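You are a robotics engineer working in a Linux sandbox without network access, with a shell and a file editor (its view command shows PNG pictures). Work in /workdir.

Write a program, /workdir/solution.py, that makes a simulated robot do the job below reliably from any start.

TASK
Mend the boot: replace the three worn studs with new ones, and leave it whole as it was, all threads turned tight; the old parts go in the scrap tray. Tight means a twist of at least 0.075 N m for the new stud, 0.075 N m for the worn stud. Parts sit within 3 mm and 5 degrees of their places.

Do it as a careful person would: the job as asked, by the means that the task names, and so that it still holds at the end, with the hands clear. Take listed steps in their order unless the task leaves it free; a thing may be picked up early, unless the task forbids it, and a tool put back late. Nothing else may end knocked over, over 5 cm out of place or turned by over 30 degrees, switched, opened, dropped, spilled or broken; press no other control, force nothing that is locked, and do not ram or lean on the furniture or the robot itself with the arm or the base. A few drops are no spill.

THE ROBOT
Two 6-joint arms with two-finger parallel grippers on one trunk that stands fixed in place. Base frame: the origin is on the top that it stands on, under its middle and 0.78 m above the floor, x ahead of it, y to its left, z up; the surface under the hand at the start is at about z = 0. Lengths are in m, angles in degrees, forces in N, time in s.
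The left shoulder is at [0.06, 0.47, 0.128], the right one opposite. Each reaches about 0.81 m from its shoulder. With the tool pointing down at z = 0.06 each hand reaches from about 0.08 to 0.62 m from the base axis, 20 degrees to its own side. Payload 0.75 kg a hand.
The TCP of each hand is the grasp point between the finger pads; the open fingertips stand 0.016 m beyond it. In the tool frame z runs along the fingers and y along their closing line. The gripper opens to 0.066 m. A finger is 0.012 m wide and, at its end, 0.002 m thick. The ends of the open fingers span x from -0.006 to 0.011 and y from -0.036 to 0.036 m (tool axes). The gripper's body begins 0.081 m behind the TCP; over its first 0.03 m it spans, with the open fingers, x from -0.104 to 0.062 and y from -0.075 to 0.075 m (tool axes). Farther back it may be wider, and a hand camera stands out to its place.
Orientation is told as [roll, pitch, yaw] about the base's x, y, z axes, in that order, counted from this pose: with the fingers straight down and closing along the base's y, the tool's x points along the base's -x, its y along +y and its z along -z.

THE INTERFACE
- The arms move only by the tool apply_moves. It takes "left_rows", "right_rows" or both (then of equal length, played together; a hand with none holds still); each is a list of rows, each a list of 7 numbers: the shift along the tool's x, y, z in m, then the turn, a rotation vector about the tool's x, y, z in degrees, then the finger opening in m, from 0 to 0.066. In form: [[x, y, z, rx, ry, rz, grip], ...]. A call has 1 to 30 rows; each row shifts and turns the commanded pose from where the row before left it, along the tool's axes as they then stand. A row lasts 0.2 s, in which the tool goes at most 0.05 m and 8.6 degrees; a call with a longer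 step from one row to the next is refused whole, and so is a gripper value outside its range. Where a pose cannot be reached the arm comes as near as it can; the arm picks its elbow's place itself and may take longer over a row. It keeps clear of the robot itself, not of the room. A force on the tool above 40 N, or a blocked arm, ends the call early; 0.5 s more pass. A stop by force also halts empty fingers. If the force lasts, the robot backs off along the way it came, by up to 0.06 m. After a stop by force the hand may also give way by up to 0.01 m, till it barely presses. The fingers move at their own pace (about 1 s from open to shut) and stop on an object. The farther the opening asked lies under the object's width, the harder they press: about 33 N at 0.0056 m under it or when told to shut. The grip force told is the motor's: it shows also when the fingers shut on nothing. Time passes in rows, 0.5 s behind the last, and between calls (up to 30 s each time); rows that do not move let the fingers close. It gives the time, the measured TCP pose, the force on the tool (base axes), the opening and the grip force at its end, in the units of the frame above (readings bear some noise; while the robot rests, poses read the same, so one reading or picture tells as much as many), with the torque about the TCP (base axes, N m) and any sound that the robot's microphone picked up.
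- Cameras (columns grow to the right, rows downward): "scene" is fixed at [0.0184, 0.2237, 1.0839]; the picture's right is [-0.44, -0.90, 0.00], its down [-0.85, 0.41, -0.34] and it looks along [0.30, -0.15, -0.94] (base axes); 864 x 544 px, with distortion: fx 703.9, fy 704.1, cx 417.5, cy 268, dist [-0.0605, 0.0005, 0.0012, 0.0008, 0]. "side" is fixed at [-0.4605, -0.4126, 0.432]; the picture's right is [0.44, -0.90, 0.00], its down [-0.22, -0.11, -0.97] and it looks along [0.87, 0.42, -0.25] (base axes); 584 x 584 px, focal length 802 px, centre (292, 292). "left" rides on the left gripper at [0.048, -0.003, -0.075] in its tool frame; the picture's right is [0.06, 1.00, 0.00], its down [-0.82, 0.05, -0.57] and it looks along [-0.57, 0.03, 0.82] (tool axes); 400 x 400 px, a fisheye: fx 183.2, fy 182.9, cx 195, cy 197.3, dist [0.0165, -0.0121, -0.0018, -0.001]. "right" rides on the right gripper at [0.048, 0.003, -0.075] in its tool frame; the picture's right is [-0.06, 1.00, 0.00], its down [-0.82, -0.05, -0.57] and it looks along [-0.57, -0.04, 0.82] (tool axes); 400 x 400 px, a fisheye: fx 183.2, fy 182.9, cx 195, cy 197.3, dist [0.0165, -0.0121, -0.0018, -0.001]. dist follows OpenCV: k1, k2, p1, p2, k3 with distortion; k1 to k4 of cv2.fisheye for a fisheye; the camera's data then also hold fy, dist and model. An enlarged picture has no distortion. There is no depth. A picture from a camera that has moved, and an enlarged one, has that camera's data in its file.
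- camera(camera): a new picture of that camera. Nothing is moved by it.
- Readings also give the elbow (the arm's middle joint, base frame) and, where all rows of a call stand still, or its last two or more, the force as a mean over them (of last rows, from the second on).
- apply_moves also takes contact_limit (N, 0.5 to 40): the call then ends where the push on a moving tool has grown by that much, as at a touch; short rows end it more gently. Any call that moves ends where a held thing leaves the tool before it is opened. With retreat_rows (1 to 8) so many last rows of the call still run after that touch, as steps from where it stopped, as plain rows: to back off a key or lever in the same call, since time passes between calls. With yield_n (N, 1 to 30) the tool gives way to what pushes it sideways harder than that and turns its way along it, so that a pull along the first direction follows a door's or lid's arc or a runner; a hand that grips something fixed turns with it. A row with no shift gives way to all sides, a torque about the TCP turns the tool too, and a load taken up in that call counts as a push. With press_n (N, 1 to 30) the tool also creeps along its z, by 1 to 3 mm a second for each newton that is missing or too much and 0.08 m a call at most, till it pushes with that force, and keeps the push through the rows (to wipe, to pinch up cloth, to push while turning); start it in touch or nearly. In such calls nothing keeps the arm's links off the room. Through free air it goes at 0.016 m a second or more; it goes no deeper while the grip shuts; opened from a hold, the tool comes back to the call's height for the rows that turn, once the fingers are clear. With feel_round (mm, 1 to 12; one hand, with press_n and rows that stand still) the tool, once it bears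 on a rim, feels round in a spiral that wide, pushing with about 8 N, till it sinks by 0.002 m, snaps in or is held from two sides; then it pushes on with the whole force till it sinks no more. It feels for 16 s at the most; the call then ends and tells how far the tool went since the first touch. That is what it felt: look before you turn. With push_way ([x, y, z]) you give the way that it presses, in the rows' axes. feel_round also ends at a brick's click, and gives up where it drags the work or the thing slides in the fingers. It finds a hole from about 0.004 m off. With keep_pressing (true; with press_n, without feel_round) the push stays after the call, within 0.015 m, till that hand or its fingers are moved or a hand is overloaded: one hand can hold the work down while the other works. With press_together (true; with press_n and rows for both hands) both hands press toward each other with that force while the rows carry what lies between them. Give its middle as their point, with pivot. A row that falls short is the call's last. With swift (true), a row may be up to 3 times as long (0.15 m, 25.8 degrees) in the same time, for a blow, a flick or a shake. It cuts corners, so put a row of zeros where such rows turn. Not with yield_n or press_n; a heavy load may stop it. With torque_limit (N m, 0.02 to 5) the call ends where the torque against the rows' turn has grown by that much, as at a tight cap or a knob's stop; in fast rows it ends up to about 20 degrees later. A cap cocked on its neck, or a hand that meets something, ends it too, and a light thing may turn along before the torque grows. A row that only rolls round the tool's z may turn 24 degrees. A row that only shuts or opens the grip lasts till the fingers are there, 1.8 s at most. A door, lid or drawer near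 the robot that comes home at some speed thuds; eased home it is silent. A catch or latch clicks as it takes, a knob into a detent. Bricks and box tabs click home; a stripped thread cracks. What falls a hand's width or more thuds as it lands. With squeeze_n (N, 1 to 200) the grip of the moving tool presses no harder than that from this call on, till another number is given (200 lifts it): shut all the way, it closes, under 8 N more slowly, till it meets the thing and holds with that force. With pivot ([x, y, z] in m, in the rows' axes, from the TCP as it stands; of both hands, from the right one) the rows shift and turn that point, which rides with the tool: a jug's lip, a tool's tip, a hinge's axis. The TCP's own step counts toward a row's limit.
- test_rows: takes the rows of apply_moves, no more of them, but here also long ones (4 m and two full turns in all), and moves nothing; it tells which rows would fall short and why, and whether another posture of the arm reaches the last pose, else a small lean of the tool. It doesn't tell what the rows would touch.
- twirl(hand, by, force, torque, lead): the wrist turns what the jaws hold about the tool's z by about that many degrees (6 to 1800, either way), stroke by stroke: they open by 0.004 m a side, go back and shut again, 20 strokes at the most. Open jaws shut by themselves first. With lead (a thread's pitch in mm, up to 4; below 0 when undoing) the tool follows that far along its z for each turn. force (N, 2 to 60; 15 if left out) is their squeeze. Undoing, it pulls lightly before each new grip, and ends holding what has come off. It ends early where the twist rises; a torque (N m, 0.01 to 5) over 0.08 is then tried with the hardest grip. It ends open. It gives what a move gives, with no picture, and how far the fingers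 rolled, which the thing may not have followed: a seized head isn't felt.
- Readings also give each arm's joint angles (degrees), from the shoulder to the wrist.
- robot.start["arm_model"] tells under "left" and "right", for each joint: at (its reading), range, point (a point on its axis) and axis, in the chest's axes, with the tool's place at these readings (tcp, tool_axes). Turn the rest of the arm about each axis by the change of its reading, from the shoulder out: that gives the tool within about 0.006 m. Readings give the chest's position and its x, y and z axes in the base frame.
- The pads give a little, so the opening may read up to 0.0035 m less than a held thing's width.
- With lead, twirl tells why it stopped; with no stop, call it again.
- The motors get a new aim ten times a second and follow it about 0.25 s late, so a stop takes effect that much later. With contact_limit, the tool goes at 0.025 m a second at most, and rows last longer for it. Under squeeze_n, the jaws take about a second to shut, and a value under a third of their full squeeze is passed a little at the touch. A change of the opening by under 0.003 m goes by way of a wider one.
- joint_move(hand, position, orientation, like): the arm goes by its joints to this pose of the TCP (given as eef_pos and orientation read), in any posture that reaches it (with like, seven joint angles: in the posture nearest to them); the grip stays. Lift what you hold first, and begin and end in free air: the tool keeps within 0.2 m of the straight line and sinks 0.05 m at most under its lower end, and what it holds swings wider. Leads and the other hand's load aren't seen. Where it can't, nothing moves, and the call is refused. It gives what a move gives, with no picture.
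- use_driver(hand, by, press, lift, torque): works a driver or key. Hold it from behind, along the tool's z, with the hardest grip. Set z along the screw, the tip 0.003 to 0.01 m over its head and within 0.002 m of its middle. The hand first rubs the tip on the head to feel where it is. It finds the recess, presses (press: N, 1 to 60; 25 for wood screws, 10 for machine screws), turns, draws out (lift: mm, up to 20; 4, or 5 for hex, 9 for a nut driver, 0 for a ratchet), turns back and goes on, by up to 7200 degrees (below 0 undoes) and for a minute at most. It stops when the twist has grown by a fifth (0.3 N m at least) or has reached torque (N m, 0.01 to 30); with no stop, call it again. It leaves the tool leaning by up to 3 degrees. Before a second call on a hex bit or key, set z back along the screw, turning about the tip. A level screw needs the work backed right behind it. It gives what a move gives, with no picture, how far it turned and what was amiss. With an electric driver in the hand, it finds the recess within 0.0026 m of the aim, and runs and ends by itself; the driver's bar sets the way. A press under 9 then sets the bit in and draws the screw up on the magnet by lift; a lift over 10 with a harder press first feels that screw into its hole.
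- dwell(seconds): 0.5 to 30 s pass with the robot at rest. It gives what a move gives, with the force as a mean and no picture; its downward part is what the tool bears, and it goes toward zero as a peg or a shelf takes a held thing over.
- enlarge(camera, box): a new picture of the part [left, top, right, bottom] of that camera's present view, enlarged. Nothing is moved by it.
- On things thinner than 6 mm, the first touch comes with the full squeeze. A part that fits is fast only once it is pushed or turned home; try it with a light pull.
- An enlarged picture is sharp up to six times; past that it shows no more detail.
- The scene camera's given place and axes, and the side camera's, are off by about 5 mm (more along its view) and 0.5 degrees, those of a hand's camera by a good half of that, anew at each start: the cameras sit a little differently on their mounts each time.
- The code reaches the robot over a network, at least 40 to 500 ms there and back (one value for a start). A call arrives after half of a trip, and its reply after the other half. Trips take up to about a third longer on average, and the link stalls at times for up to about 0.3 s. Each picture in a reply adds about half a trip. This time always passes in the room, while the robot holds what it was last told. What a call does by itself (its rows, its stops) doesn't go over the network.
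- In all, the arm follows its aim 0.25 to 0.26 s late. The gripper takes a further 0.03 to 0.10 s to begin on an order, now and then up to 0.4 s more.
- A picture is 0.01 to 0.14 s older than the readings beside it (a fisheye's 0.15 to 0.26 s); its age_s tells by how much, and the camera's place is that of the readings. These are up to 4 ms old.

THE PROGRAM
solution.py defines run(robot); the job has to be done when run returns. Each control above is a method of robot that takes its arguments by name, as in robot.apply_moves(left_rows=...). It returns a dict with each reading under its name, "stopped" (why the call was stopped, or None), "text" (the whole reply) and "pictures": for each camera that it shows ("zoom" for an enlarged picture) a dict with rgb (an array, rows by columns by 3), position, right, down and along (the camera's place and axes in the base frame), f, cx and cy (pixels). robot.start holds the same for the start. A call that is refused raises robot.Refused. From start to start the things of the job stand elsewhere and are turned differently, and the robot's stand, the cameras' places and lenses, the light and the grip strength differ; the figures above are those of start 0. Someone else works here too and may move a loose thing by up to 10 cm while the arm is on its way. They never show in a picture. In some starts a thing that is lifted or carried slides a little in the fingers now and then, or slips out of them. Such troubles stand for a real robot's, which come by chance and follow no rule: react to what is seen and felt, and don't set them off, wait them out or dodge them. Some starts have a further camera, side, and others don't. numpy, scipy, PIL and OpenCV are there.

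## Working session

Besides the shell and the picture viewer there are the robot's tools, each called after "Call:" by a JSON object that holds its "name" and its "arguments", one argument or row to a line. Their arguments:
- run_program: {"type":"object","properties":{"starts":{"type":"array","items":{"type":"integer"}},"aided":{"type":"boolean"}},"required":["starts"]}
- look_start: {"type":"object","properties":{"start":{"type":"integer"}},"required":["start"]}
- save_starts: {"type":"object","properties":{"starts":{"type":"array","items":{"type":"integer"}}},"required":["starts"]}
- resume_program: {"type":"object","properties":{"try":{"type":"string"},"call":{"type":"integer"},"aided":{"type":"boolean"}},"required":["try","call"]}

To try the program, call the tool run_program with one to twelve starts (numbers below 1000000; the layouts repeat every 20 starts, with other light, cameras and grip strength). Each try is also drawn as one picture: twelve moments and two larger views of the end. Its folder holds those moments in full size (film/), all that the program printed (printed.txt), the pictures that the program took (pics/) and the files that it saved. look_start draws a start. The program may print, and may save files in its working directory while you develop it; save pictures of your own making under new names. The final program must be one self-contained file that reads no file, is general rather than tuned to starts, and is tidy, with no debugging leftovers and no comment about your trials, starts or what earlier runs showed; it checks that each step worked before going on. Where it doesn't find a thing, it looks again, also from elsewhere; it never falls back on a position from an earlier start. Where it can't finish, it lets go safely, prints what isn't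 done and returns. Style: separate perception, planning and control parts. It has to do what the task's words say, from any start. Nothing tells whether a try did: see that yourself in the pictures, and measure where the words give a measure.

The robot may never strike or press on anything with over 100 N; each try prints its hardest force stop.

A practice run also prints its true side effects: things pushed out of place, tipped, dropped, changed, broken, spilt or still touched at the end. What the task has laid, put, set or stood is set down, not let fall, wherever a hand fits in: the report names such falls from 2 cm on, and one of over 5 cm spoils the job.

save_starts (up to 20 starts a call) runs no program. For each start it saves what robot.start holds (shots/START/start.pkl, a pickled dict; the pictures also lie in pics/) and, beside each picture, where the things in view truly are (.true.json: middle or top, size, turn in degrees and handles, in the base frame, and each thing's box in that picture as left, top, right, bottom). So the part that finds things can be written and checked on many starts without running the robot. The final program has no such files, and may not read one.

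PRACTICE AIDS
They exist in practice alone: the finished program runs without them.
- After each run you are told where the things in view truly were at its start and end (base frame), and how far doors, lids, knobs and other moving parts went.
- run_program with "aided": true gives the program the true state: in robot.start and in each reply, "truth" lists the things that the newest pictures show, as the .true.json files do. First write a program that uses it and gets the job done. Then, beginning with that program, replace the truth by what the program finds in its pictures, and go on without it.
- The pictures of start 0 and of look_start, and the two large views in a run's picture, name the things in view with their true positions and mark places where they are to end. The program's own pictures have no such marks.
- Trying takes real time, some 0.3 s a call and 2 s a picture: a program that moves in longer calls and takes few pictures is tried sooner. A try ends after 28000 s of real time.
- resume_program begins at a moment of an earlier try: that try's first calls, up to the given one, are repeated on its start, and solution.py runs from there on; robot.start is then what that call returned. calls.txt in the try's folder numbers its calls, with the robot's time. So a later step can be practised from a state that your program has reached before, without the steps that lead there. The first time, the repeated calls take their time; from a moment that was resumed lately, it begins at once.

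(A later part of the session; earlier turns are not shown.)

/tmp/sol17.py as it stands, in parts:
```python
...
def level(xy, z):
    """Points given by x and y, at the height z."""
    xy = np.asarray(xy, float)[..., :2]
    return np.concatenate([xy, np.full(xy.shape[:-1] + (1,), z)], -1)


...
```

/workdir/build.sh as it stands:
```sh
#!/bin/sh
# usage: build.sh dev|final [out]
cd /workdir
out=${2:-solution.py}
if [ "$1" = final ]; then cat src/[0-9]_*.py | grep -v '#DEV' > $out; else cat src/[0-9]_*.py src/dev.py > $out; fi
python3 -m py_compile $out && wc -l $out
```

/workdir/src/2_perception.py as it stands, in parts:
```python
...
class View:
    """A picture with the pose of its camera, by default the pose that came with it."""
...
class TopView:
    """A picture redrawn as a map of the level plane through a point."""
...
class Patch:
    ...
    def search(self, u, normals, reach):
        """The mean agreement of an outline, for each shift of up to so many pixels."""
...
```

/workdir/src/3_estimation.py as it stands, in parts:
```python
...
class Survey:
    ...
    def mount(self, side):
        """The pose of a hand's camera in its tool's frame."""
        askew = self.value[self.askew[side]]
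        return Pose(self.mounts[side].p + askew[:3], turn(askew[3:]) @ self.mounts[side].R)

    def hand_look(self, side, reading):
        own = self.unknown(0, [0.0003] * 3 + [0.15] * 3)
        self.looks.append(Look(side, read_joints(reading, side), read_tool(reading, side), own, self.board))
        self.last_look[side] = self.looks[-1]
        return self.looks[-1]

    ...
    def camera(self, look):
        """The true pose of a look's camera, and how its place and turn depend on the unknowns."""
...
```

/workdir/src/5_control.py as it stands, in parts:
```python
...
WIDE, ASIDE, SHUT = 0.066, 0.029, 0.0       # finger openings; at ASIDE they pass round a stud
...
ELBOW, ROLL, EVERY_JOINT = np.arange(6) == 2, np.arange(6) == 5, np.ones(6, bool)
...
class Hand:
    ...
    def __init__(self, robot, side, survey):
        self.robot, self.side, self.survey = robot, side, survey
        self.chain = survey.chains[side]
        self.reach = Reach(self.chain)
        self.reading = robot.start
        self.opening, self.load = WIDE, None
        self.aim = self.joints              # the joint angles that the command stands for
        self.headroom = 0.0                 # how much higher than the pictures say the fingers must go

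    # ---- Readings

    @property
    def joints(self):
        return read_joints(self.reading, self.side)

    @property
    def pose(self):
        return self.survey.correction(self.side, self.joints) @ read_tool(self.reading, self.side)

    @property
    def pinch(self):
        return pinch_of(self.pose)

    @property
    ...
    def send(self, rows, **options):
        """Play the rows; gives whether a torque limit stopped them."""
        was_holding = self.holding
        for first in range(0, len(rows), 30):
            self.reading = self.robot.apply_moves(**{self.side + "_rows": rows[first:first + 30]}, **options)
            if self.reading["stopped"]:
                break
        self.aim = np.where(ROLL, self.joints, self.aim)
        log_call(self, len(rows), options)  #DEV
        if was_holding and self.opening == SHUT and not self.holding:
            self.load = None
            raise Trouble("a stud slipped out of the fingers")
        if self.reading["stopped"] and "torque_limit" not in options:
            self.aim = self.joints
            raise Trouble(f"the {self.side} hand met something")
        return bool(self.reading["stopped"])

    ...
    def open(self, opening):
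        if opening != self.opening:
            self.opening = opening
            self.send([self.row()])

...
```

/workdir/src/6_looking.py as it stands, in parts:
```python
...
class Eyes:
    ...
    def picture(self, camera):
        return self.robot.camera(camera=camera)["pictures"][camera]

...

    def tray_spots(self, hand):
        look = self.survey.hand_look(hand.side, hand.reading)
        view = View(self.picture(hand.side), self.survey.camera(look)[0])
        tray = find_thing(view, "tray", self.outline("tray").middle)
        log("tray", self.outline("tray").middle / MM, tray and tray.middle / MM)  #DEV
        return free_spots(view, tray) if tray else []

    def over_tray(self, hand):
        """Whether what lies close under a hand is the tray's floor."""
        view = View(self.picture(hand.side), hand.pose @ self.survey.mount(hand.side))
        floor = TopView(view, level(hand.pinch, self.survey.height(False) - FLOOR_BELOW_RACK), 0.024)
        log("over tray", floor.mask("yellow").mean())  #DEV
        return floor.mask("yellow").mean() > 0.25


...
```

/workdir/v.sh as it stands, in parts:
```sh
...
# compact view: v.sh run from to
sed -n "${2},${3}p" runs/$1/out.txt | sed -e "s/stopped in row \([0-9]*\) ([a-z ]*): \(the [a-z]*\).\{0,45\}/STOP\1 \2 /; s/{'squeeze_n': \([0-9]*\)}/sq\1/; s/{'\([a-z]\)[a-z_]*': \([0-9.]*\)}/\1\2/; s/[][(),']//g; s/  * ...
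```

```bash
        return min(itertools.product(self.hands, self.waiting), key=lambda step: (
            not step[1].begun, to_tray[step[0]] + effort(step[0].reach, self.survey.seat(step[1]))))

    def choose_spare(self, socket, spares):
        """The hand and the spare for a socket, such that the other places are well served too."""
        survey, boot = self.survey, self.eyes.boot
        places = [socket] + [place for place in self.waiting if place is not socket][:len(spares) - 1]
        costs = {(hand, place, spare): effort(hand.reach, survey.seat(place))
                 + plan_pick(hand.reach, boot, survey.stud_pose(spare), survey.seat(place))[0]
                 for hand, place, spare in itertools.product(self.hands, places, spares)}
        plans = [list(zip(hands, places, order)) for order in itertools.permutations(spares, len(places))
                 for hands in itertools.product(self.hands, repeat=len(places))]
        hand, _, spare = min(plans, key=lambda plan: sum(costs[step] for step in plan))[0]
        return hand, spare

    # ---- Getting to a stud

    def best_view(self, hand, place, poses):
        def worth(pose):
            seen = self.eyes.visible(hand, pose, hand.width if hand.load else WIDE)
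            return (sum(1 if other.on_boot == place.on_boot else 0.2 for other in seen) + 2 * (place in seen)
                    - crowding(self.eyes.boot, pose) - abs(hand.reach.twist_of(pose) - hand.wrist) / 400)
        return max(poses, key=worth)

    def hover(self, hand, place):
        """Bring a hand over a place, and have it find its bearings from there."""
        self.clear_way_for(hand)
        point = level(self.survey.seat(place), self.travel_height)
        poses = [hand.reach.stance(point, twist) for twist in np.arange(-150, 151, 30)]
        hand.travel(self.best_view(hand, place, poses), point[2])
        if not hand.load:
            hand.open(WIDE)
        self.eyes.look(hand, place, 2)
        if hand.side not in self.eyes.calibrated and not hand.load:
            self.eyes.calibrate(hand)

    def grip_point(self, place):
        return self.survey.seat(place) + PINCH_HEIGHT * UP + 0.8 * place.rise

    def look_closely(self, hand, place, pose):
        hand.travel(pose, 0)
        if place not in self.eyes.look(hand, place, 3):
            raise Trouble("a stud is not where it was")

    def take_hold(self, hand, place, grip):
        """Feel the top of a stud with the shut fingers, then take it by its flats."""
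        top = self.survey.stud_pose(place).p + height_of(place.kind) * UP
        above = hand.reach.above(grip, top[2] + 0.008)
        hand.shut(FIRM)
        hand.go(above, 0.015)
        if hand.settle(above, 0.0015, 0.003) > 0.005 or not hand.touch_down(top, 0.014):
            raise Trouble("a stud was not felt where it was seen")
        hand.headroom = (hand.pose @ SHUT_TIPS)[:, 2].min() - top[2] + FLEX
        log("headroom", hand.headroom / MM)  #DEV
        hand.nudge(0.002 * UP)
        hand.grip(grip, HARDEST)
        self.survey.board_was_touched()

    def take_hold_on_boot(self, hand, place):
        def grip(twist):
            flat = hand.reach.heading(self.grip_point(place)) - place.yaw - FLATS_TURN
            return hand.reach.stance(self.grip_point(place), twist + wrap(flat - twist, 60))
        self.hover(hand, place)
        poses = [hand.reach.raised(grip(twist), CLOSE) for twist in (-30, 30, 90)]
        self.look_closely(hand, place, self.best_view(hand, place, poses))
        self.take_hold(hand, place, grip(hand.twist))

    def note_turn(self, hand, place, angle):
        place.slack -= angle
        place.yaw = (hand.reach.heading(hand.pinch) - hand.twist - FLATS_TURN) % 60
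        log("slack", place.slack)  #DEV

    # ---- Out with the old

    def take_out(self, hand, place):
        say("=== take out", hand.side, self.survey.seat(place) / MM)  #DEV
        self.take_hold_on_boot(hand, place)
        place.begun = True
        self.unscrew(hand, place)

    def unscrew(self, hand, place):
        """Undo a stud that the hand holds, till it comes away."""
        self.note_turn(hand, place, hand.roll(-60, rate=8)[0])
        while place.slack < THREAD - 60 or not hand.comes_away():
            if place.slack > 1.7 * THREAD:
                raise Trouble("a stud does not come off")
            hand.regrip(-1, self.grip_point(place))
            stroke = hand.wrist + STROKE_END
            if -100 < THREAD - place.slack - stroke < 150:      # never let go where the thread is about to end
                stroke = max(60, THREAD - place.slack - 150)
            self.note_turn(hand, place, hand.roll(-stroke)[0])
        upright = hand.pose.R.T @ turn(place.yaw * UP)
        hand.load = Load(place.kind, Pose(PINCH * UP - upright[:, 2] * (PINCH_HEIGHT - MM), upright), place)
        place.kind, place.slack = "socket", THREAD

    def scrap(self, hand):
        say("=== scrap", hand.side)  #DEV
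        self.clear_way_for(hand)
        boot, z = self.eyes.boot, self.travel_height
        hand.travel(hand.reach.above(plan_drop(hand.reach, boot, self.eyes.outline("tray").middle)[1], z), z)
        spots = self.eyes.tray_spots(hand)
        if not spots:
            raise Trouble("the tray is not where it was")
        spot, _ = max(spots, key=lambda spot: 400 * min(spot[1], 0.022) - 30 * norm(spot[0] - hand.chain.shoulder)
                      + 100 * min(-boot.sole.depth_of(spot[0])[0], 0.07))
        self.set_down(hand, spot, self.eyes.over_tray)
        self.scrapped += 1

    def set_down(self, hand, spot, check=None):
        z = self.travel_height
        goal = plan_drop(hand.reach, self.eyes.boot, level(spot, self.survey.height(False) + 0.022))[1]
        hand.travel(hand.reach.above(goal, z), z)
        hand.go(goal, 0.02)
        hand.settle(goal, 0.003, 0.008)
        if check and not check(hand):
            raise Trouble("the tray is not where it was")
        if not hand.touch_down(spot, 0.045, 0.002):
            raise Trouble("there was nothing to set a stud down on")
        hand.load = None
        hand.open(ASIDE)
        hand.rise(z)

    # ---- In with the new

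    def fetch(self, hand, spare, socket):
        def grip():
            return plan_pick(hand.reach, self.eyes.boot, self.survey.stud_pose(spare), self.survey.seat(socket))[1]
        say("=== fetch", hand.side, self.survey.seat(spare) / MM)  #DEV
        self.hover(hand, spare)
        self.look_closely(hand, spare, hand.reach.raised(grip(), 0.04))
        self.take_hold(hand, spare, grip())
        hand.load = Load("new", hand.pose.inverse() @ self.survey.stud_pose(spare), spare)
        spare.kind = None
        hand.nudge(0.009 * UP)

    def put_in(self, hand, place):
        say("=== put in", hand.side, self.survey.seat(place) / MM)  #DEV
        self.hover(hand, place)
        self.eyes.check_load(hand)
        if not any(self.start_thread(hand, place, offset) for offset in THREAD_SEARCH):
            raise Trouble("a new stud does not catch its thread")
        hand.load, place.kind = None, "new"
        self.screw_home(hand, place)

    def start_thread(self, hand, place, offset):
        """Set the carried stud on a socket and give it a quarter turn; gives whether its thread has caught."""
        def mouth():
            return self.survey.seat(place) + offset

        def tip():
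            return hand.load.pose @ (-SHANK_LENGTH * MM * UP)
        above = hand.reach.raised(plan_entry(hand.reach, hand.load.pose, mouth() + SHANK_LENGTH * MM * UP), 0.024)
        hand.travel(above, pinch_of(above)[2])
        self.eyes.look(hand, place, 3)
        self.eyes.check_load(hand)
        axes = plan_entry(hand.reach, hand.load.pose, mouth() + SHANK_LENGTH * MM * UP).R
        hand.go(Pose(mouth() - axes @ tip() + 0.007 * UP, axes), 0.01)
        for _ in range(5):
            goal = Pose(mouth() - axes @ tip(), axes)
            hand.settle(goal.shifted(0.003 * UP), 0.0008, 0.002)
            if not hand.touch_down(hand.pinch + mouth() - hand.pose @ tip(), 0.009):
                return False
            log("touched", (hand.pose @ tip() - mouth()) / MM)  #DEV
            self.eyes.deepen_load(hand, (hand.pose @ tip() - mouth())[2] + FLEX)
            log("at mouth", (hand.pose @ tip() - mouth()) / MM, turn_between(UP, (hand.pose @ hand.load.pose).R[:, 2]))  #DEV
            if norm((hand.pose @ tip() - mouth())[:2]) < 0.0012:
                break
            hand.nudge(0.003 * UP)
        self.survey.board_was_touched()
        place.slack = THREAD
        self.note_turn(hand, place, hand.roll(90, rate=8)[0])
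        return not hand.comes_away()

    def screw_home(self, hand, place):
        """Screw in a stud that the hand holds, and tighten it."""
        hand.regrip(1, self.grip_point(place))
        tight = False
        while not tight:
            if place.slack < -THREAD / 2:
                raise Trouble("a new stud does not become tight")
            if hand.wrist > STROKE_END - 45:
                hand.regrip(1, self.grip_point(place))
            fast = min(place.slack - 70, STROKE_END - hand.wrist)
            if fast > 20:
                turned, stopped = hand.roll(fast, torque_limit=0.07)
            else:
                turned, stopped = hand.roll(min(120, STROKE_END - 10 - hand.wrist), rate=8, torque_limit=0.05)
            self.note_turn(hand, place, turned)
            if stopped:
                turned, tight = hand.tighten(TORQUE)
                self.note_turn(hand, place, turned)
                log("tight", tight, turned)  #DEV
        if place.slack > THREAD / 2:
            self.unscrew(hand, place)
            raise Trouble("a new stud jammed in its thread")
        hand.open(ASIDE)
        place.slack, place.begun = 0.0, False
        self.fitted.append(place)


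def run(robot):
    robot = Counted(robot)  #DEV
    job = Job(robot)  #DEV
    try:  #DEV
        return job.run()  #DEV
    finally:  #DEV
        finish(job)  #DEV
    Job(robot).run()
EOF
python3 - <<'EOF'
p='/workdir/src/4_planning.py'; s=open(p).read()
s=s.replace('''def plan_pick(''','''def effort(reach, seat):
    """A cost of working at a seat with this arm."""
    return work_lean(reach, seat) + 20 * norm(seat - reach.chain.shoulder)


def plan_pick(''')
s=s.replace("    point = stud.p + PINCH_HEIGHT * UP\n","    point = stud.p + (PINCH_HEIGHT - 0.0005) * UP\n")
open(p,'w').write(s)
p='/workdir/src/dev.py'; s=open(p).read()
s=s.replace("h.twisting","h.torque")
open(p,'w').write(s)
EOF
sh build.sh dev; python3 -m pyflakes solution.py 2>/dev/null | head
```

```text
1844 solution.py
```

```bash
cd /workdir && python3 - <<'EOF'
p='/workdir/src/5_control.py'; s=open(p).read()
s=s.replace('''        self.opening, self.load = WIDE, None
''','''        self.opening, self.holding, self.load = WIDE, False, None
''')
s=s.replace('''    @property
    def holding(self):
        return self.opening == SHUT and self.width > 0.004

''','')
s=s.replace('''        was_holding = self.holding
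        for first''','''        for first''')
s=s.replace('''        self.aim = np.where(ROLL, self.joints, self.aim)
''','''        self.aim = np.where(ROLL, self.joints, self.aim)
        was_holding, self.holding = self.holding, self.opening == SHUT and self.width > 0.004
''')
open(p,'w').write(s)
p='/workdir/src/6_looking.py'; s=open(p).read()
s=s.replace('''    def tray_spots(self, hand):
        look = self.survey.hand_look(hand.side, hand.reading)
        view = View(self.picture(hand.side), self.survey.camera(look)[0])
''','''    def view_from(self, hand):
        return View(self.picture(hand.side), hand.pose @ self.survey.mount(hand.side))

    def tray_spots(self, hand):
        view = self.view_from(hand)
''')
s=s.replace('''        view = View(self.picture(hand.side), hand.pose @ self.survey.mount(hand.side))
        floor = TopView(view, level(''','''        floor = TopView(self.view_from(hand), level(''')
open(p,'w').write(s)
EOF
sh build.sh dev
```

```text
1841 solution.py
```

Call:
{"name": "run_program", "arguments": {
  "starts": [204,200],
  "aided": true
}}

```text
start 204: the program ran to its end; ended at 1354 s after 650 calls; force stops 0; side effects: none; picture: runs/021_start204/film.png
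truly, at the start (base frame, m): new stud middle [0.405, 0.135, 0.148], turned 180.0 degrees; new stud middle [0.255, 0.19, 0.032], turned 180.0 degrees; new stud middle [0.255, 0.143, 0.032], turned 180.0 degrees; new stud middle [0.35, 0.009, 0.148], turned 180.0 degrees; new stud middle [0.412, -0.051, 0.148], turned 180.0 degrees; new stud middle [0.255, 0.096, 0.032], turned 180.0 degrees; worn stud middle [0.36, 0.135, 0.145], turned 180.0 degrees; worn stud middle [0.414, 0.009, 0.145], turned 180.0 degrees; worn stud middle [0.352, -0.051, 0.145], turned 180.0 degrees; scrap tray top [0.268, -0.09, 0.016], turned 180.0 degrees; black football boot middle [0.383, 0.029, 0.078], turned 180.0 degrees; scrap tray middle [0.268, -0.09, 0.023], turned 180.0 degrees; iron last middle [0.33, 0.03, 0.051], turned 180.0 degrees; loafer middle [0.36, -0.32, 0.042], turned 0.0 degrees; sponge middle [0.29, 0.4, 0.016]; spray bottle trigger middle [0.616, 0.362, 0.225], turned to -0.0 degrees (shut 0.0, open 20.0)
truly, at the end (base frame, m): new stud middle [0.405, 0.135, 0.148], turned 180.0 degrees; new stud middle [0.414, 0.009, 0.148], turned -152.0 degrees; new stud middle [0.36, 0.135, 0.148], turned 109.0 degrees; new stud middle [0.35, 0.009, 0.148], turned 180.0 degrees; new stud middle [0.412, -0.051, 0.148], turned 180.0 degrees; new stud middle [0.352, -0.051, 0.148], turned 128.0 degrees; worn stud middle [0.259, -0.057, 0.026], turned 111.0 degrees; worn stud middle [0.259, -0.082, 0.024], turned -133.0 degrees; worn stud middle [0.263, -0.119, 0.026], turned -60.0 degrees; scrap tray top [0.268, -0.09, 0.016], turned 180.0 degrees; loafer middle [0.36, -0.44, 0.042], turned 0.0 degrees; sponge middle [0.29, 0.4, 0.016]; loafer middle [0.36, -0.32, 0.042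], turned 0.0 degrees; nail brush middle [0.45, 0.4, 0.017], turned 10.0 degrees; spray bottle trigger middle [0.616, 0.362, 0.225], turned to -0.0 degrees (shut 0.0, open 20.0); microfibre cloth middle [0.37, 0.67, 0.006]
truly, parts that move: spray bottle trigger turns from 0 (shut) to 20 (open) degrees: -0 at the start, -0 to -0 on the way, -0 at the end; middle drawer of the bench slides from 0 (shut) to 360 (open) mm: 0 at the start, 0 to 0 on the way, 0 at the end
Looking over the bench again: a stud slipped out of the fingers
The boot is mended.

start 200: the program ran to its end; ended at 1082 s after 631 calls; force stops 0; side effects: none; picture: runs/021_start200/film.png
truly, at the start (base frame, m): new stud middle [0.405, 0.035, 0.148], turned 180.0 degrees; new stud middle [0.255, 0.09, 0.032], turned 180.0 degrees; new stud middle [0.255, 0.043, 0.032], turned 180.0 degrees; new stud middle [0.35, -0.091, 0.148], turned 180.0 degrees; new stud middle [0.412, -0.151, 0.148], turned 180.0 degrees; new stud middle [0.255, -0.004, 0.032], turned 180.0 degrees; worn stud middle [0.36, 0.035, 0.145], turned 180.0 degrees; worn stud middle [0.414, -0.091, 0.145], turned 180.0 degrees; worn stud middle [0.352, -0.151, 0.145], turned 180.0 degrees; scrap tray top [0.268, -0.19, 0.016], turned 180.0 degrees; black football boot middle [0.383, -0.071, 0.078], turned 180.0 degrees; scrap tray middle [0.268, -0.19, 0.023], turned 180.0 degrees; microfibre cloth middle [0.37, 0.57, 0.006]; iron last middle [0.33, -0.07, 0.051], turned 180.0 degrees; sponge middle [0.29, 0.3, 0.016]; loafer middle [0.36, -0.42, 0.042], turned 0.0 degrees
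truly, at the end (base frame, m): new stud middle [0.405, 0.035, 0.148], turned -180.0 degrees; new stud middle [0.36, 0.035, 0.148], turned -155.0 degrees; new stud middle [0.352, -0.151, 0.148], turned -97.0 degrees; new stud middle [0.35, -0.091, 0.148], turned -180.0 degrees; new stud middle [0.412, -0.151, 0.148], turned -180.0 degrees; new stud middle [0.414, -0.091, 0.148], turned -173.0 degrees; worn stud middle [0.259, -0.148, 0.024], turned 29.0 degrees; worn stud middle [0.256, -0.193, 0.024], turned -65.0 degrees; worn stud middle [0.257, -0.218, 0.026], turned -67.0 degrees; scrap tray top [0.269, -0.189, 0.016], turned 180.0 degrees; loafer middle [0.36, -0.42, 0.042], turned 0.0 degrees; loafer middle [0.36, -0.54, 0.042], turned 0.0 degrees; microfibre cloth middle [0.37, 0.57, 0.006]; sponge middle [0.29, 0.3, 0.016]; nail brush middle [0.45, 0.3, 0.017], turned 10.0 degrees; spray bottle trigger middle [0.616, 0.262, 0.225], turned to -0.0 degrees (shut 0.0, open 20.0)
truly, parts that move: spray bottle trigger turns from 0 (shut) to 20 (open) degrees: -0 at the start, -0 to -0 on the way, -0 at the end; middle drawer of the bench slides from 0 (shut) to 360 (open) mm: 0 at the start, 0 to 0 on the way, 0 at the end
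The boot is mended.
```

```bash
cd /workdir && cat > s.sh <<'EOF'
#!/bin/sh
# summary of a run: s.sh run
grep -E "===|TROUBLE|tight|mouth|touched|held|headroom|MOVED (scrap|iron|black)|RESULT|pull|over tray" runs/$1/out.txt | sed -e "s/[][(),']//g; s/  */ /g" | tr '\n' '|' | sed -e 's/|===/\n===/g; s/| /|/g'; echo
EOF
sh s.sh 021_start204; sh s.sh 021_start200; grep -n -B25 -A14 TROUBLE runs/021_start204/out.txt | sed -e "s/[][(),']//g; s/  */ /g" | cut -c1-200
```

```text
=== take out left 364. 137. 125.4|headroom 5.16|pull 0.906 0.82|pull 5.12 1.97
=== scrap left|over tray 0.738
=== fetch left 254.9 148.8 26.7|headroom 3.15
=== put in left 363.1 137.3 134.5|held 0.571 -0.7 -0.2 23.8 1.3 -0.6 0. guess -0.1 -0.7 23.1 -0. 0.2 0. |held 0.553 -1.1 -0.2 24.8 1.6 0.8 -0. guess -0.3 -0.2 23.1 1.3 -0.6 0. |touched -0.3 -0.5 1.7|at mouth -0.7 0.8 -0.6 0.6 -1.3 0. |pull 0.099 -2.89|pull 0.0965 -2.91|pull 0.196 -0.93|tight True 8.4
=== take out right 356. -49. 134.5|headroom 3.92|pull 0.57 0.95|pull 5.18 -0.42
=== scrap right|over tray 0.678
=== fetch right 259.2 99.2 21.9|headroom 2.45
=== put in right 354.3 -48.8 137.2|held 0.487 -1.4 1. 23.4 -6.7 -2.1 0. guess -0.4 1.3 22.1 -7.8 -2.7 0. |held 0.438 -1.4 1.2 23.7 -7.7 -1.7 0. guess -0.7 1.1 22.2 -6.7 -2.1 0. |touched 0.3 -0.5 2.5|at mouth -1.4 -0.9 -0.6 0.2 -0.4 0. |touched -0.1 -0.6 0.1|at mouth -0.5 -0.7 -0.6 0.1 -0.8 0. |pull -0.00281 -1.24|pull 0.00193 -1.23|pull 0.105 -7.78|tight True 21.3
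=== take out left 417.4 11.6 137.1|headroom 9.64|#426 t877 l n13 424.2 13.2 156.4 lean 12.6 w-33 el39 g0.4 F 4. -5.8 6.9 Tz -0.00 stopped in row 10 left hand: the held thing left the tool; the comma worn 0.414 0.009 0.145 -4.0 0 |TROUBLE a stud slipped out of the fingers
=== take out left 418.6 9.7 137.6|headroom 3.95|pull 6.39 0.16
=== scrap left|over tray 0.736
=== fetch left 260.2 190. 23.2|headroom 3.59
=== put in left 418.2 9.1 138.4|held 0.647 -2.2 0.3 24.5 -2.3 -13. 0. guess -1.8 1.3 22.9 -0. -13.1 0. |held 0.671 -1.8 0.5 23.3 -2.8 -13.8 0. guess -1.3 0.4 22.9 -2.3 -13. 0. |touched -0.7 0.5 1.7|at mouth -0.7 1.3 -0.8 0.4 0.4 -0. |touched -0.2 0.3 -1.9|at mouth -0.2 -0.1 -0.5 -0. 0.1 0. |pull 0.0876 -4.84|pull 0.0854 -3.42|pull 0.0772 -0.89|tight True 15.5|RESULT |
=== take out right 346.3 -149.8 125.2|headroom 1.94|pull 1.64 -1.67|pull 5.13 0.88
=== scrap right|over tray 0.661
=== fetch right 256.3 54.9 25.2|headroom 6.45
=== put in right 352.4 -144.8 142.2|held 0.562 -1.3 -0.2 25.7 -0.2 0.8 0. guess -0.6 -0.2 24.6 0.2 -0.4 0. |held 0.558 -1.5 -0.3 26.2 0.1 1.3 -0. guess -0.7 -0.1 24.6 -0.2 0.8 0. |touched -0.3 0.5 -0.3|at mouth -0.4 0.5 -0.6 -0.3 -0.6 0. |pull -0.0972 -2.18|pull 0.00728 -6.19|pull 0.176 -5.61|tight True 10.4
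=== take out right 415. -84. 142.7|headroom 3.22|pull 2.45 1.95|pull 2.86 -1.81|pull 5.79 2.8
=== scrap right|over tray 0.582
=== fetch right 260.7 2.6 26.3|headroom 1.23
=== put in right 418.6 -84.1 142.2|held 0.555 -0.2 -0.2 21.8 0.1 -0.2 0. guess 0.4 0.4 21.9 0. 0. -0.|held 0.572 -0.2 -0.3 22.5 1.2 0.8 -0. guess -0.2 -0.2 21.9 0.1 -0.2 0. |touched -0.3 -0.4 0.9|at mouth -1.2 -0.7 -0.6 -0.2 0. 0. |touched -0.6 0.1 -0.6|at mouth -0.6 0.1 -0.6 0.1 -0.3 0. |pull -0.00496 7.06|pull 0.191 -3.97|pull 0.00186 0.37|tight True 17.1
=== take out left 363.4 41. 141.9|headroom 3.93|pull 1.91 2.16|pull 3.1 0.98
=== scrap left|over tray 0.526
=== fetch left 260.3 93.9 26.7|headroom 2.94
=== put in left 363.6 39. 142. |held 0.569 -1.4 0.1 24. 0.4 0.4 -0. guess -0.3 -0.4 23.1 -0.2 -0.5 0. |held 0.488 -0.8 -0. 25.5 0.8 0.6 -0. guess -0.8 0.1 23.1 0.4 0.4 -0. |touched -0.2 0.1 2.6|at mouth -0.7 2. -0.6 -0.4 0.1 0. |touched 0.1 0.6 -0.5|at mouth 0.1 0.6 -0.6 -0.5 -0.2 0. |pull 0.0295 -2.52|pull -0.0565 4.73|pull 0.0465 -7.19|tight True 15|RESULT |
777- aim -0.04 0.07 -0.15 0.17 -0.04 0.03 0 0 0 1 1 0
778- settle 1 1. 0.4 -0.5 0.669
779- #413 t852 l n1 {squeeze_n: 200} 419.7 11. 152.1 lean 11.7 w-53 el39 g14.1 F -0.9 1.6 -0.5 Tz -0.04 worn 0.414 0.009 0.145 -180.0 0 
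780- #414 t854 l n1 419.7 11. 154.1 lean 11.7 w-53 el38 g29.3 F -5.3 6.5 -3.2 Tz -0.02 
781- #415 t855 l n4 420.3 10. 151.8 lean 11.9 w-53 el39 g29.3 F 2.7 -3.8 1.6 Tz -0.01 
782- aim -0.14 -0.03 -0.35 -0.26 0.27 0.0 0 0 1 1 -1 0
783- #416 t857 l n4 419.9 9.4 149.9 lean 11.9 w-53 el39 g29.3 F 3.7 -4.2 2.2 Tz -0.03 
784- aim -0.14 -0.03 0.03 -0.24 -0.0 0.1 0 0 1 1 -1 0
785- settle 2 -0.2 0. -0.1 0.454
786- #417 t858 l n1 {squeeze_n: 200} 419.9 10.3 149.6 lean 11.7 w-54 el39 g15.4 F 4.9 -6.2 2.2 Tz 0.03 worn 0.414 0.009 0.145 180.0 0 
787- #418 t861 l n8 419.3 11.3 149.7 lean 11.7 w-113 el40 g15.0 F -4.3 7.1 0.1 Tz -0.05 worn 0.414 0.009 0.145 -121.0 0 
788- slack 59.4
789- #419 t863 l n1 419.1 11.2 149.9 lean 11.7 w-113 el40 g28.9 F 1.9 -1.6 1. Tz 0.01 
790- #420 t866 l n11 418.9 10. 151.6 lean 12.0 w126 el40 g28.9 F -0.9 0.3 0.2 Tz 0.02 
791- #421 t868 l n5 419.4 9.3 148.2 lean 12.1 w128 el40 g28.9 F -4.8 5.6 -2.4 Tz -0.01 
792- aim -0.14 -0.53 0.16 0.23 -0.07 -0.35 0 0 1 0 -1 0
793- #422 t870 l n4 419.6 9.1 147.5 lean 12.1 w128 el40 g28.9 F 4. -5. 2.4 Tz 0.00 
794- aim -0.14 -0.53 0.52 0.23 -0.43 -0.35 0 0 -1 0 1 0
795- #423 t871 l n4 419.4 9.2 147.5 lean 12.0 w127 el40 g28.9 F -2.4 2.9 -1.4 Tz 0.01 
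796- aim -0.14 -0.53 0.47 0.23 -0.42 0.06 0 0 -1 0 1 0
797- #424 t873 l n4 418.7 9.8 148.5 lean 11.9 w127 el40 g28.9 F -4.1 5. -4. Tz -0.02 
798- aim -0.14 -0.53 0.26 0.1 0.04 0.0 0 0 -1 -1 1 0
799- settle 4 0.9 -0.4 1.5 0.726
800- #425 t874 l n1 {squeeze_n: 20} 418.6 10.3 149.6 lean 11.7 w127 el40 g16.0 F -6.5 10.3 -0.7 Tz 0.03 worn 0.414 0.009 0.145 -121.0 0 
801- #426 t877 l n13 424.2 13.2 156.4 lean 12.6 w-33 el39 g0.4 F 4. -5.8 6.9 Tz -0.00 stopped in row 10 left hand: the held thing left the tool; the comma worn 0.414 0.009 0.145 -4.0 0 
802:TROUBLE a stud slipped out of the fingers
803- #427 t880 l n8 424.6 13.1 204.6 lean 19.4 w-33 el42 g0.4 F 3.2 -3. 1.4 Tz -0.02 worn 0.414 0.009 0.145 -4.0 0 
804- aim -0.03 -0.08 0.74 -0.25 -0.61 0.03 0 -1 1 -1 -1 0
805- #428 t883 l n9 423. 12.7 269.7 lean 28.2 w-33 el41 g0.4 F -3.5 4.3 -4.3 Tz 0.02 worn 0.414 0.009 0.145 -4.0 0 
806- aim 0.13 0.02 0.09 0.28 0.12 0.13 0 -1 -1 1 -1 0
807- #429 t884 l n2 423.9 12.5 271.3 lean 28.5 w-1 el41 g0.4 F 1.1 -0.9 0.5 Tz -0.01 worn 0.414 0.009 0.145 -4.0 0 
808- #430 t890 l n23 298.5 472.5 314.6 lean 1.4 w0 el91 g0.4 F -1.9 0.7 -1.1 Tz 0.01 
809- aim -1.8 -0.69 0.66 1.23 -0.7 -1.73 -1 -1 1 -1 1 0
810- place new True 354.3 9.7 137.6 yaw 32 4.3 0.7 -3.4
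811- place worn True 418.6 9.7 137.6 yaw 27 4.6 0.7 -3.4
812- place new True 408.5 135.9 137.6 yaw 33 3.5 0.9 -3.4
813- place new True 416.5 -50.7 137.6 yaw 33 4.5 0.3 -3.4
814- place new True 363.8 136. 137.6 yaw 20 3.8 1. -3.4
815- place new True 356.5 -50.5 137.6 yaw 40 4.5 0.5 -3.4
816- place None False 259.8 144. 23.2 yaw 31 4.8 1. -1.8
```

```bash
cd /workdir && grep -B22 -A1 "headroom" runs/021_start204/out.txt | grep -v "aim" | sed -e "s/[][(),']//g; s/  */ /g; s/lean /L/; s/Tz.\{5,6\}//" | cut -c1-110 | awk '/lag/{printf " %s\n",$0; next} /#/{printf "%s",$0; next} {print}' | head -80
```

```text
 #21 t38 l n1 {squeeze_n: 20} 358.2 139.3 175.8 L0.6 w-50 el74 g0.1 F 3.4 -2.8 1.7  worn 0.36 0.135 0.145 180. #22 t40 l n5 358.9 140.2 158.3 L0.2 w-49 el76 g0.1 F -0.1 1.1 -1.1 worn 0.36 0.135 0.145 180.0 0  settle 0 0.2 -0.3 0.3 0.19
 #23 t42 l n6 358.6 140.5 158.5 L0.3 w-49 el76 g0.1 F -1.1 1.6 -1.4 worn 0.36 0.135 0.145 180.0 0   lag 1.4 -0.55
 #24 t44 l n6 359. 140.1 158.5 L0.2 w-49 el76 g0.1 F -0.6 2.1 -1.7  worn 0.36 0.135 0.145 180.0 0   lag 2.6 -0.63
 #25 t46 l n6 359.1 139.6 156.9 L0.1 w-49 el76 g0.1 F 2.8 -2.1 1.3  worn 0.36 0.135 0.145 180.0 0   lag 2.21 1.2
 #26 t48 l n6 358.1 140.7 156.8 L0.3 w-49 el77 g0.1 F -1.1 -0.4 0.3 worn 0.36 0.135 0.145 180.0 0   lag 3.26 0.02
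 #27 t50 l n6 358.1 140.5 156.8 L0.2 w-49 el77 g0.1 F -0.7 1.4 2.8  worn 0.36 0.135 0.145 -180.0 0   lag 4.47 3.34
 #28 t52 l n6 358.3 140.4 156.7 L0.2 w-49 el77 g0.1 F -1. -0.5 7.3 worn 0.36 0.135 0.145 -180.0 0   lag 5.57 7.96
 headroom 5.16
 #29 t54 l n5 360.2 139.1 158.6 L0.5 w-49 el76 g0.1 F -1.2 1.2 0.4  worn 0.36 0.135 0.145 180.0 0 --
 settle 1 0.1 0.1 0.4 0.203
 #106 t224 l n6 258.7 146.5 45.2 L0.2 w119 el108 g0.7 F 2.2 -3.1 -0.4 new 0.255 0.143 0.032 180.0 0   lag 0.299 -0.33
 #107 t226 l n6 258.3 146.7 43.8 L0.2 w119 el108 g0.7 F 0.1 -0.7 -1.1 new 0.255 0.143 0.032 180.0 0   lag 0.108 -1.14
 #108 t228 l n6 258.4 146.6 43.6 L0.2 w119 el108 g0.7 F 0.5 -0.5 -0.3 new 0.255 0.143 0.032 180.0 0   lag 1.11 -0.04
 #109 t230 l n6 258.5 146.6 43.3 L0.4 w119 el108 g0.7 F 0. -0.4 -0.3 new 0.255 0.143 0.032 180.0 0   lag 2.01 0.26
 #110 t232 l n6 258.8 146.1 42.8 L0.6 w119 el108 g0.7 F 1.3 -3.2 3.6  new 0.255 0.143 0.032 180.0 0   lag 2.72 2.68
 #111 t234 l n6 258.8 146.1 42.8 L1.0 w119 el109 g0.7 F 1.6 -2.2 2.6 new 0.255 0.143 0.032 180.0 0   lag 3.92 3.56
 #112 t236 l n6 258.7 146. 42.6 L1.1 w119 el109 g0.6 F 0.5 -1.8 5.  new 0.255 0.143 0.032 180.0 0   lag 4.93 6.08
 headroom 3.15
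 #113 t238 l n5 258.6 146.8 44.5 L0.6 w119 el108 g0.7 F -1.2 2.3 -0.4 new 0.255 0.143 0.032 180.0 0 --
 settle 0 0.1 -0.4 -0.6 0.264
 #204 t424 r n6 354.1 -49.6 154.2 L0.5 w54 el52 g0.1 F -2.2 -3.4 -2.4 worn 0.352 -0.051 0.145 180.0 0   lag -0.912 -1.62
 #205 t426 r n6 354.3 -49.3 154.5 L0.4 w54 el52 g0.1 F -3.9 -6. -3.1  worn 0.352 -0.051 0.145 180.0 0   lag 0.587 -2.58
 #206 t428 r n6 354.6 -49.2 154.6 L0.3 w54 el52 g0.1 F -4. -5.6 -2.7  worn 0.352 -0.051 0.145 180.0 0   lag 1.88 -2.21
 #207 t430 r n6 355.5 -47.9 152.8 L0.1 w54 el52 g0.1 F 1.7 3.2 1.9 worn 0.352 -0.051 0.145 180.0 0   lag 1.22 1.83
 #208 t432 r n6 355.3 -48.1 152.8 L0.1 w54 el52 g0.1 F -1.3 -1.3 0.2  worn 0.352 -0.051 0.145 180.0 0   lag 2.42 1.18
 #209 t434 r n6 354.6 -49.2 152.6 L0.2 w54 el52 g0.1 F -1.3 -2.3 1.  worn 0.352 -0.051 0.145 180.0 0   lag 3.42 2.99
 #210 t436 r n6 354.6 -49.2 152.6 L0.2 w54 el52 g0.1 F 0.9 1.5 3.2 worn 0.352 -0.051 0.145 180.0 0   lag 4.62 2.23
 headroom 3.92
 #211 t438 r n5 355. -48.9 156.8 L0.1 w54 el51 g0.1 F -3.4 -3.5 -1.3  worn 0.352 -0.051 0.145 180.0 0 --
  lag -2.93 -2.42
 #289 t605 r n6 259.5 101.1 49.1 L9.5 w-111 el41 g0.0 F -1.9 -3.5 -0.1  new 0.255 0.096 0.032 -180.0 0   lag 3.46 -0.38
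 #290 t608 r n7 258.1 97.1 44.8 L8.3 w-111 el42 g0.0 F 1.2 6.4 1.4 new 0.255 0.096 0.032 -180.0 0   lag 0.357 -0.55
 #291 t610 r n6 258.4 99. 46.2 L8.8 w-111 el42 g0.0 F -3.1 -9.1 -2. new 0.255 0.096 0.032 -180.0 0   lag 2.89 -1.71
 #292 t612 r n6 258.8 100. 45.8 L9.2 w-111 el42 g0.0 F 1.3 4.7 -0.1 new 0.255 0.096 0.032 -180.0 0   lag 3.71 0.69
 #293 t614 r n6 258.3 97.6 43.7 L8.8 w-111 el43 g0.0 F -0.8 -4.3 -0.6  new 0.255 0.096 0.033 -180.0 3   lag 2.87 -0.1
 #294 t616 r n6 259. 100.2 43.5 L9.6 w-111 el43 g0.0 F -1.5 -6.3 -1.2 new 0.254 0.095 0.032 -179.0 0   lag 3.8 -0.06
 #295 t618 r n6 258.8 100. 43.9 L9.4 w-111 el43 g0.0 F 0.9 3.2 1.3  new 0.254 0.095 0.032 -179.0 0   lag 5.4 0.38
 headroom 2.45
 #296 t620 r n4 258.9 100. 47.3 L9.3 w-111 el42 g0.0 F -3.4 -9.4 -1.1  new 0.254 0.095 0.032 -179.0 0 --
 #392 t821 l n1 423.1 10.6 199.9 L17.6 w-62 el38 g65.8 F 0.6 -2.4 0.5   close-up 1 worn 0.686 True -0.796
 close-up 4 new 0.651 False -0.387
 LOOK left vis 0 1 2 3 4 5 2n:0.1 0n:0.1 4nZ:0.1/0.4 1wZ:0.0/1.9 3n:0.2 5n:0.2 own -0. 0. -0.1 -0.1 0. -0.1 le
 #396 t824 l n1 424.4 9.9 197.2 L17.7 w-54 el38 g65.8 F 7.1 -9. 4.2   #397 t826 l n5 421.5 10.4 172.2 L15.1 w-53 el41 g65.8 F 2.1 -3.1 0.1  close-up 1 worn 0.688 True 0.111
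 close-up 2 new 0.653 False -2.26
 close-up 5 new 0.559 False 5.49
 LOOK left vis 0 1 2 3 5 3n:0.3 0n:0.2 1wZ:0.0/0.8 2nZ:0.0/-0.1 5nZ:0.0/0.1 own -0. -0. -0.1 -0.1 0. 0. lev 13
 #402 t832 l n1 {squeeze_n: 20} 420.9 10.5 169.5 L14.9 w-53 el42 g0.0 F 2.4 -3.5 0.3  worn 0.414 0.009 0.145 - #403 t834 l n5 419.8 9. 158.6 L13.5 w-53 el41 g0.0 F -4.6 6. -2.8 worn 0.414 0.009 0.145 -180.0 0  settle 0 -0.1 0.5 -1.3 0.166
 #404 t836 l n6 421. 7.1 161.2 L14.2 w-53 el40 g0.0 F 5.2 -6.8 2.2 worn 0.414 0.009 0.145 -180.0 0   lag 3.78 1.21
 #405 t839 l n7 419.3 8.9 161. L13.5 w-53 el40 g0.0 F -0.7 1.3 -0.6  worn 0.414 0.009 0.145 -180.0 0   lag 4.81 -1.14
 headroom 9.64
 #406 t841 l n5 420.7 7.8 165.2 L14.2 w-53 el40 g0.0 F 1.2 -0.8 -0.6 worn 0.414 0.009 0.145 -180.0 0 --
 close-up 1 worn 0.694 True -0.418
 close-up 2 new 0.597 False -0.33
 close-up 5 new 0.567 False -1.11
 LOOK left vis 0 1 2 3 5 2nZ:0.0/0.5 0n:0.1 1wZ:0.1/0.6 5nZ:0.0/-0.0 3n:0.4 own 0.2 0.2 -0.3 0. 0. 0.1 lev 137
 #446 t915 l n1 {squeeze_n: 20} 422.5 9.9 173.2 L15.5 w-49 el41 g0.1 F 2.9 -2.8 1.  worn 0.414 0.009 0.145 -4. #447 t917 l n5 422.3 10.6 157.8 L13.3 w-49 el41 g0.1 F 1.4 -2.1 2.5  worn 0.414 0.009 0.145 -4.0 0  #448 t919 l n4 419.2 8.7 155.4 L13.1 w-49 el41 g0.1 F 5.7 -7. 5.9 worn 0.414 0.009 0.145 -4.0 0  settle 1 0.1 0.2 2. 0.88
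 #449 t921 l n6 419.3 8.6 155.5 L13.1 w-49 el41 g0.1 F -2.7 3.8 -1.6 worn 0.414 0.009 0.145 -4.0 0   lag 1.3 -1.14
 #450 t923 l n6 418.4 9.9 156.7 L12.8 w-49 el41 g0.1 F -5.5 8.1 -3.7 worn 0.414 0.009 0.145 -4.0 0   lag 3.66 -3.48
 #451 t925 l n6 418.2 9.6 155.5 L12.8 w-49 el41 g0.1 F 4.4 -5.7 3.9  worn 0.414 0.009 0.145 -4.0 0   lag 3.66 3.23
 #452 t927 l n6 418.2 9.5 155.4 L12.8 w-49 el41 g0.1 F 1.6 -2.2 3.4 worn 0.414 0.009 0.145 -4.0 0   lag 4.76 2.76
 headroom 3.95
 #453 t929 l n5 419. 8.1 160.3 L13.4 w-49 el40 g0.1 F 1.2 -0.5 0.1  worn 0.414 0.009 0.145 -4.0 0 --
 close-up 8 new 0.835 False 0.412
 LOOK left vis 8 8nZ:0.0/0.4 own -0. 0.1 0. 0. 0. 0. lev 138.4 23.7 brd 0.2 0.1 0. 
 #536 t1113 l n1 {squeeze_n: 20} 259.2 191.2 68. L13.6 w-100 el119 g0.4 F 0.1 -0.3 -0.4 new 0.255 0.19 0.032 - #537 t1115 l n5 258.2 189. 49.7 L13.4 w-99 el120 g0.4 F 0.5 -1.1 -0.1  new 0.255 0.19 0.032 -180.0 0  settle 0 0.4 1. -0.6 0.203
 #538 t1117 l n6 256.6 191.7 47.6 L13.2 w-99 el121 g0.4 F -1.4 0.5 -1.3 new 0.255 0.19 0.032 -180.0 0   lag -0.933 -2.34
 #539 t1119 l n6 259.2 189.9 47.2 L13.3 w-99 el121 g0.4 F 2.2 -0.7 -0.7 new 0.255 0.19 0.032 -180.0 0   lag -0.195 -0.52
 #540 t1121 l n6 257.5 190.7 46.1 L13.4 w-99 el121 g0.4 F 1.9 -2.8 0.2 new 0.255 0.19 0.032 -180.0 0   lag -0.091 -0.21
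 #541 t1123 l n6 257.7 190.5 46. L13.4 w-99 el121 g0.4 F -0.5 -0.2 3.4 new 0.255 0.19 0.032 -180.0 0   lag 1.01 4.06
 #542 t1125 l n6 258. 190.2 45.9 L13.4 w-99 el122 g0.4 F 2.1 -0.8 6.7 new 0.256 0.19 0.032 -180.0 0   lag 2.12 6.69
 headroom 3.59
 #543 t1127 l n5 257.9 190.4 47.4 L13.3 w-99 el121 g0.4 F -0.3 0.3 -0.5 new 0.256 0.19 0.032 -180.0 0 
```

```bash
cd /workdir && python3 - <<'EOF'
import re,glob
for f in sorted(glob.glob('runs/01[67]_start*/out.txt')):
    lev=None; out=[]
    for l in open(f):
        m=re.search(r'lev ([\d.]+) ([\d.]+)',l)
        if m: lev=float(m[1]); lr=float(m[2])
        m=re.search(r" ([lr]) n1 \{'squeeze_n': \d+\} \[\s*([-\d.]+)\s+([-\d.]+)\s+([-\d.]+)\s*\] lean ([\d.]+).* g([\d.]+) .*\[\('(\w+) ?', \[[-\d.]+, [-\d.]+, ([\d.]+)\]",l)
        if m and lev:
            z=float(m[4]); tz=float(m[8])
            if (m[7]=='worn' and tz==0.145) or (m[7]=='new' and tz==0.148): out.append('%s%.1f%s'%(m[1],z-lev-1.5,'*%s'%m[6] if float(m[6])>16.6 else ''))
    print(f[5:-8],' '.join(out))
EOF
grep -B16 -A1 "touched" runs/021_start200/out.txt | grep -v "aim" | sed -e "s/[][(),']//g; s/  */ /g; s/lean /L/; s/Tz.\{5,6\}//" | cut -c1-110 | awk '/lag/{printf " %s\n",$0; next} /#/{printf "%s",$0; next} {print}' | head -40
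```

```text
016_start0 r4.4 r4.2
016_start1 l2.6 l5.7 l6.5 l6.1 l3.9 l4.1 l4.7 l3.5*16.9 l4.7*16.7 r2.7 r2.8 r8.7 r8.6
016_start16 l1.6 l4.6 l5.9 l5.1 l3.3 l3.8 l5.4 l5.0
016_start19 l3.2 l5.7 l6.6 l6.0 l4.4 l4.2 l4.3 l1.9 l1.9 l3.4 l5.9 l4.4 l4.1 l4.1
017_start200 r2.4 r5.2 r2.5 r1.6 r2.6 r5.4 r4.1 r3.7 l4.6 l5.8 l3.8 l3.5
017_start201 l4.8 l3.1 l5.5 l4.7
017_start202 r4.2 r3.5 r6.3 r5.7 r5.1 r5.7 r5.4 r4.5 l3.9 l7.6 l8.1 l7.9
017_start203 l5.1 l4.9 l3.4 l2.5 r3.4 r6.6 r6.1 r6.0 l4.5 l2.4
017_start204 l3.0*20.3 l4.2 l1.9*21.0
017_start205 l2.5 l6.1 l4.4 l4.0 l3.9 l5.4
017_start207 l4.8 l3.9
017_start210 l4.1 l4.3 l7.5 l6.7 r5.8 r2.3 r5.2 r4.0 r3.9 r3.0 r5.3
017_start216 l3.9 l3.4 l5.1 l4.6 l2.6 l3.7 l5.4 l4.5 l3.0 l5.3 l6.8 l6.2
017_start219 l3.1 l3.1 l6.0 l5.7 l2.5 l3.9 l8.2 l2.7 l2.8 l3.2 l3.4
017_start228 l5.1 l4.9 l6.0 l5.5 l5.0 l2.7*16.8
017_start233 r2.3 r4.7 r7.2 r6.6 r4.9 r4.8 r5.2 r4.9 l2.4 l5.8
  lag 2.22 1.59
 #154 t244 r n6 352.3 -144.6 158.8 L1.7 w-156 el77 g15.6 F -1.9 -2. -3.8 new 0.352 -0.151 0.154 -97.0 0   lag 1.22 -2.82
 #155 t246 r n6 352.8 -144.4 158.6 L1.5 w-156 el77 g15.6 F -1.2 0.3 -0.3  new 0.352 -0.151 0.154 -97.0 0   lag 2.25 0.1
 #156 t248 r n6 353.4 -143.9 157.9 L1.2 w-156 el78 g15.6 F 1.3 2.7 1.9  new 0.352 -0.151 0.154 -97.0 0   lag 2.76 2.47
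 #157 t250 r n6 353.3 -143.9 157.9 L0.9 w-156 el78 g15.6 F -1.3 -0.6 -3.7  new 0.352 -0.151 0.154 -97.0 0   lag 4 -3.03
 #158 t251 r n6 353.3 -143.9 157.9 L1.0 w-155 el78 g15.6 F 1. 3.9 1.7 new 0.352 -0.151 0.154 -97.0 0   lag 5.2 1.12
 touched -0.3 0.5 -0.3
 at mouth -0.4 0.5 -0.6 -0.3 -0.6 0. 
--
 #350 t586 r n4 418. -84.9 159.6 L1.6 w-155 el42 g15.8 F 1.6 1.1 0.1  new 0.414 -0.091 0.157 -158.0 2  settle 2 0.8 0.1 -1.8 0.166
 #351 t588 r n6 418.1 -84.7 157.6 L1.6 w-155 el42 g15.8 F 2.5 3.4 -0.1 new 0.414 -0.091 0.155 -158.0 2   lag -0.799 1.33
 #352 t590 r n6 418.8 -84.8 155.7 L1.5 w-155 el42 g15.8 F 5.7 5.2 2.3  new 0.414 -0.091 0.154 -158.0 0   lag -1.44 2.02
 #353 t592 r n6 418.8 -84.9 155.7 L1.5 w-155 el42 g15.8 F 4.1 4. -0.3  new 0.414 -0.091 0.154 -158.0 0   lag -0.249 1.69
 #354 t594 r n6 418.4 -85.1 155.7 L1.7 w-155 el42 g15.8 F 7.6 8.3 7.  new 0.414 -0.091 0.154 -158.0 0   lag 0.955 6.05
 touched -0.3 -0.4 0.9
 at mouth -1.2 -0.7 -0.6 -0.2 0. 0. 
 #355 t595 r n4 417.7 -85.9 158.4 L1.9 w-155 el42 g15.8 F -1.7 -1.9 -0.6 new 0.413 -0.092 0.156 -158.0 0  #356 t596 r n4 419.5 -84. 157.9 L1.2 w-155 el42 g15.8 F 3.3 3.3 1.8  new 0.415 -0.09 0.156 -158.0 0  settle 1 0.1 -0.5 1.3 0.476
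 #357 t598 r n6 419.2 -84.5 157.5 L1.4 w-155 el42 g15.8 F 3.3 3.7 1.5 new 0.414 -0.091 0.155 -158.0 1   lag 0.766 2.1
 #358 t600 r n6 418.4 -84.9 155.7 L1.5 w-155 el43 g15.8 F 7.9 8.7 7.3  new 0.414 -0.091 0.154 -158.0 1   lag 0.178 7.49
 #359 t602 r n6 418.9 -84.4 155.7 L1.3 w-155 el43 g15.8 F 6.6 6.5 9.3 new 0.414 -0.091 0.154 -158.0 1   lag 1.3 8.88
 touched -0.6 0.1 -0.6
 at mouth -0.6 0.1 -0.6 0.1 -0.3 0. 
--
 settle 6 -0.6 -0.4 -0.3 0.45
 #553 t943 l n6 364. 40.5 159.6 L1.0 w-155 el42 g15.3 F -0.9 3.2 -1.8  new 0.359 0.035 0.154 -140.0 3   lag 0.992 -2.11
 #554 t944 l n6 364.3 40. 159.5 L1.0 w-155 el41 g15.3 F 2.9 -3.7 5.3  new 0.36 0.035 0.154 -140.0 2   lag 2.11 4.83
 #555 t946 l n6 364.3 40. 159.5 L1.0 w-155 el41 g15.3 F -4.6 8.9 -2.9 new 0.36 0.035 0.154 -140.0 2   lag 3.31 -1.58
 #556 t948 l n6 363.8 39.9 159.1 L1.0 w-155 el41 g15.3 F 4.3 -6.9 9.9  new 0.36 0.035 0.154 -140.0 0   lag 4.15 5.14
 #557 t950 l n6 363.6 39.9 159. L1.0 w-155 el42 g15.3 F 3.1 -4.8 6.5 new 0.36 0.035 0.154 -140.0 0   lag 5.23 7.23
 touched -0.2 0.1 2.6
 at mouth -0.7 2. -0.6 -0.4 0.1 0. 
--
 #561 t955 l n4 364.8 37.2 161.9 L0.7 w-155 el41 g15.3 F 2.5 -1.6 2.6  new 0.36 0.032 0.157 -140.0 1  settle 3 -0.5 0.5 0.7 0.991
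 #562 t957 l n6 363.7 39. 160.2 L0.8 w-155 el42 g15.3 F -3.8 5.1 -3.5 new 0.359 0.035 0.154 -140.0 2   lag -0.486 -2.91
 #563 t959 l n6 363.6 38.8 160.1 L0.9 w-155 el42 g15.3 F -4.1 7.6 -3.  new 0.359 0.035 0.154 -140.0 2   lag 0.627 -3
 #564 t961 l n6 364.2 38.5 159.1 L0.7 w-155 el42 g15.3 F -3. 3.5 2.5  new 0.36 0.035 0.154 -140.0 0   lag 0.799 4.28
 #565 t962 l n6 364.3 38.5 159.1 L0.7 w-155 el42 g15.3 F -1.2 2.9 3.1  new 0.36 0.035 0.154 -140.0 0   lag 1.99 5.82
 touched 0.1 0.6 -0.5
 at mouth 0.1 0.6 -0.6 -0.5 -0.2 0. 
```

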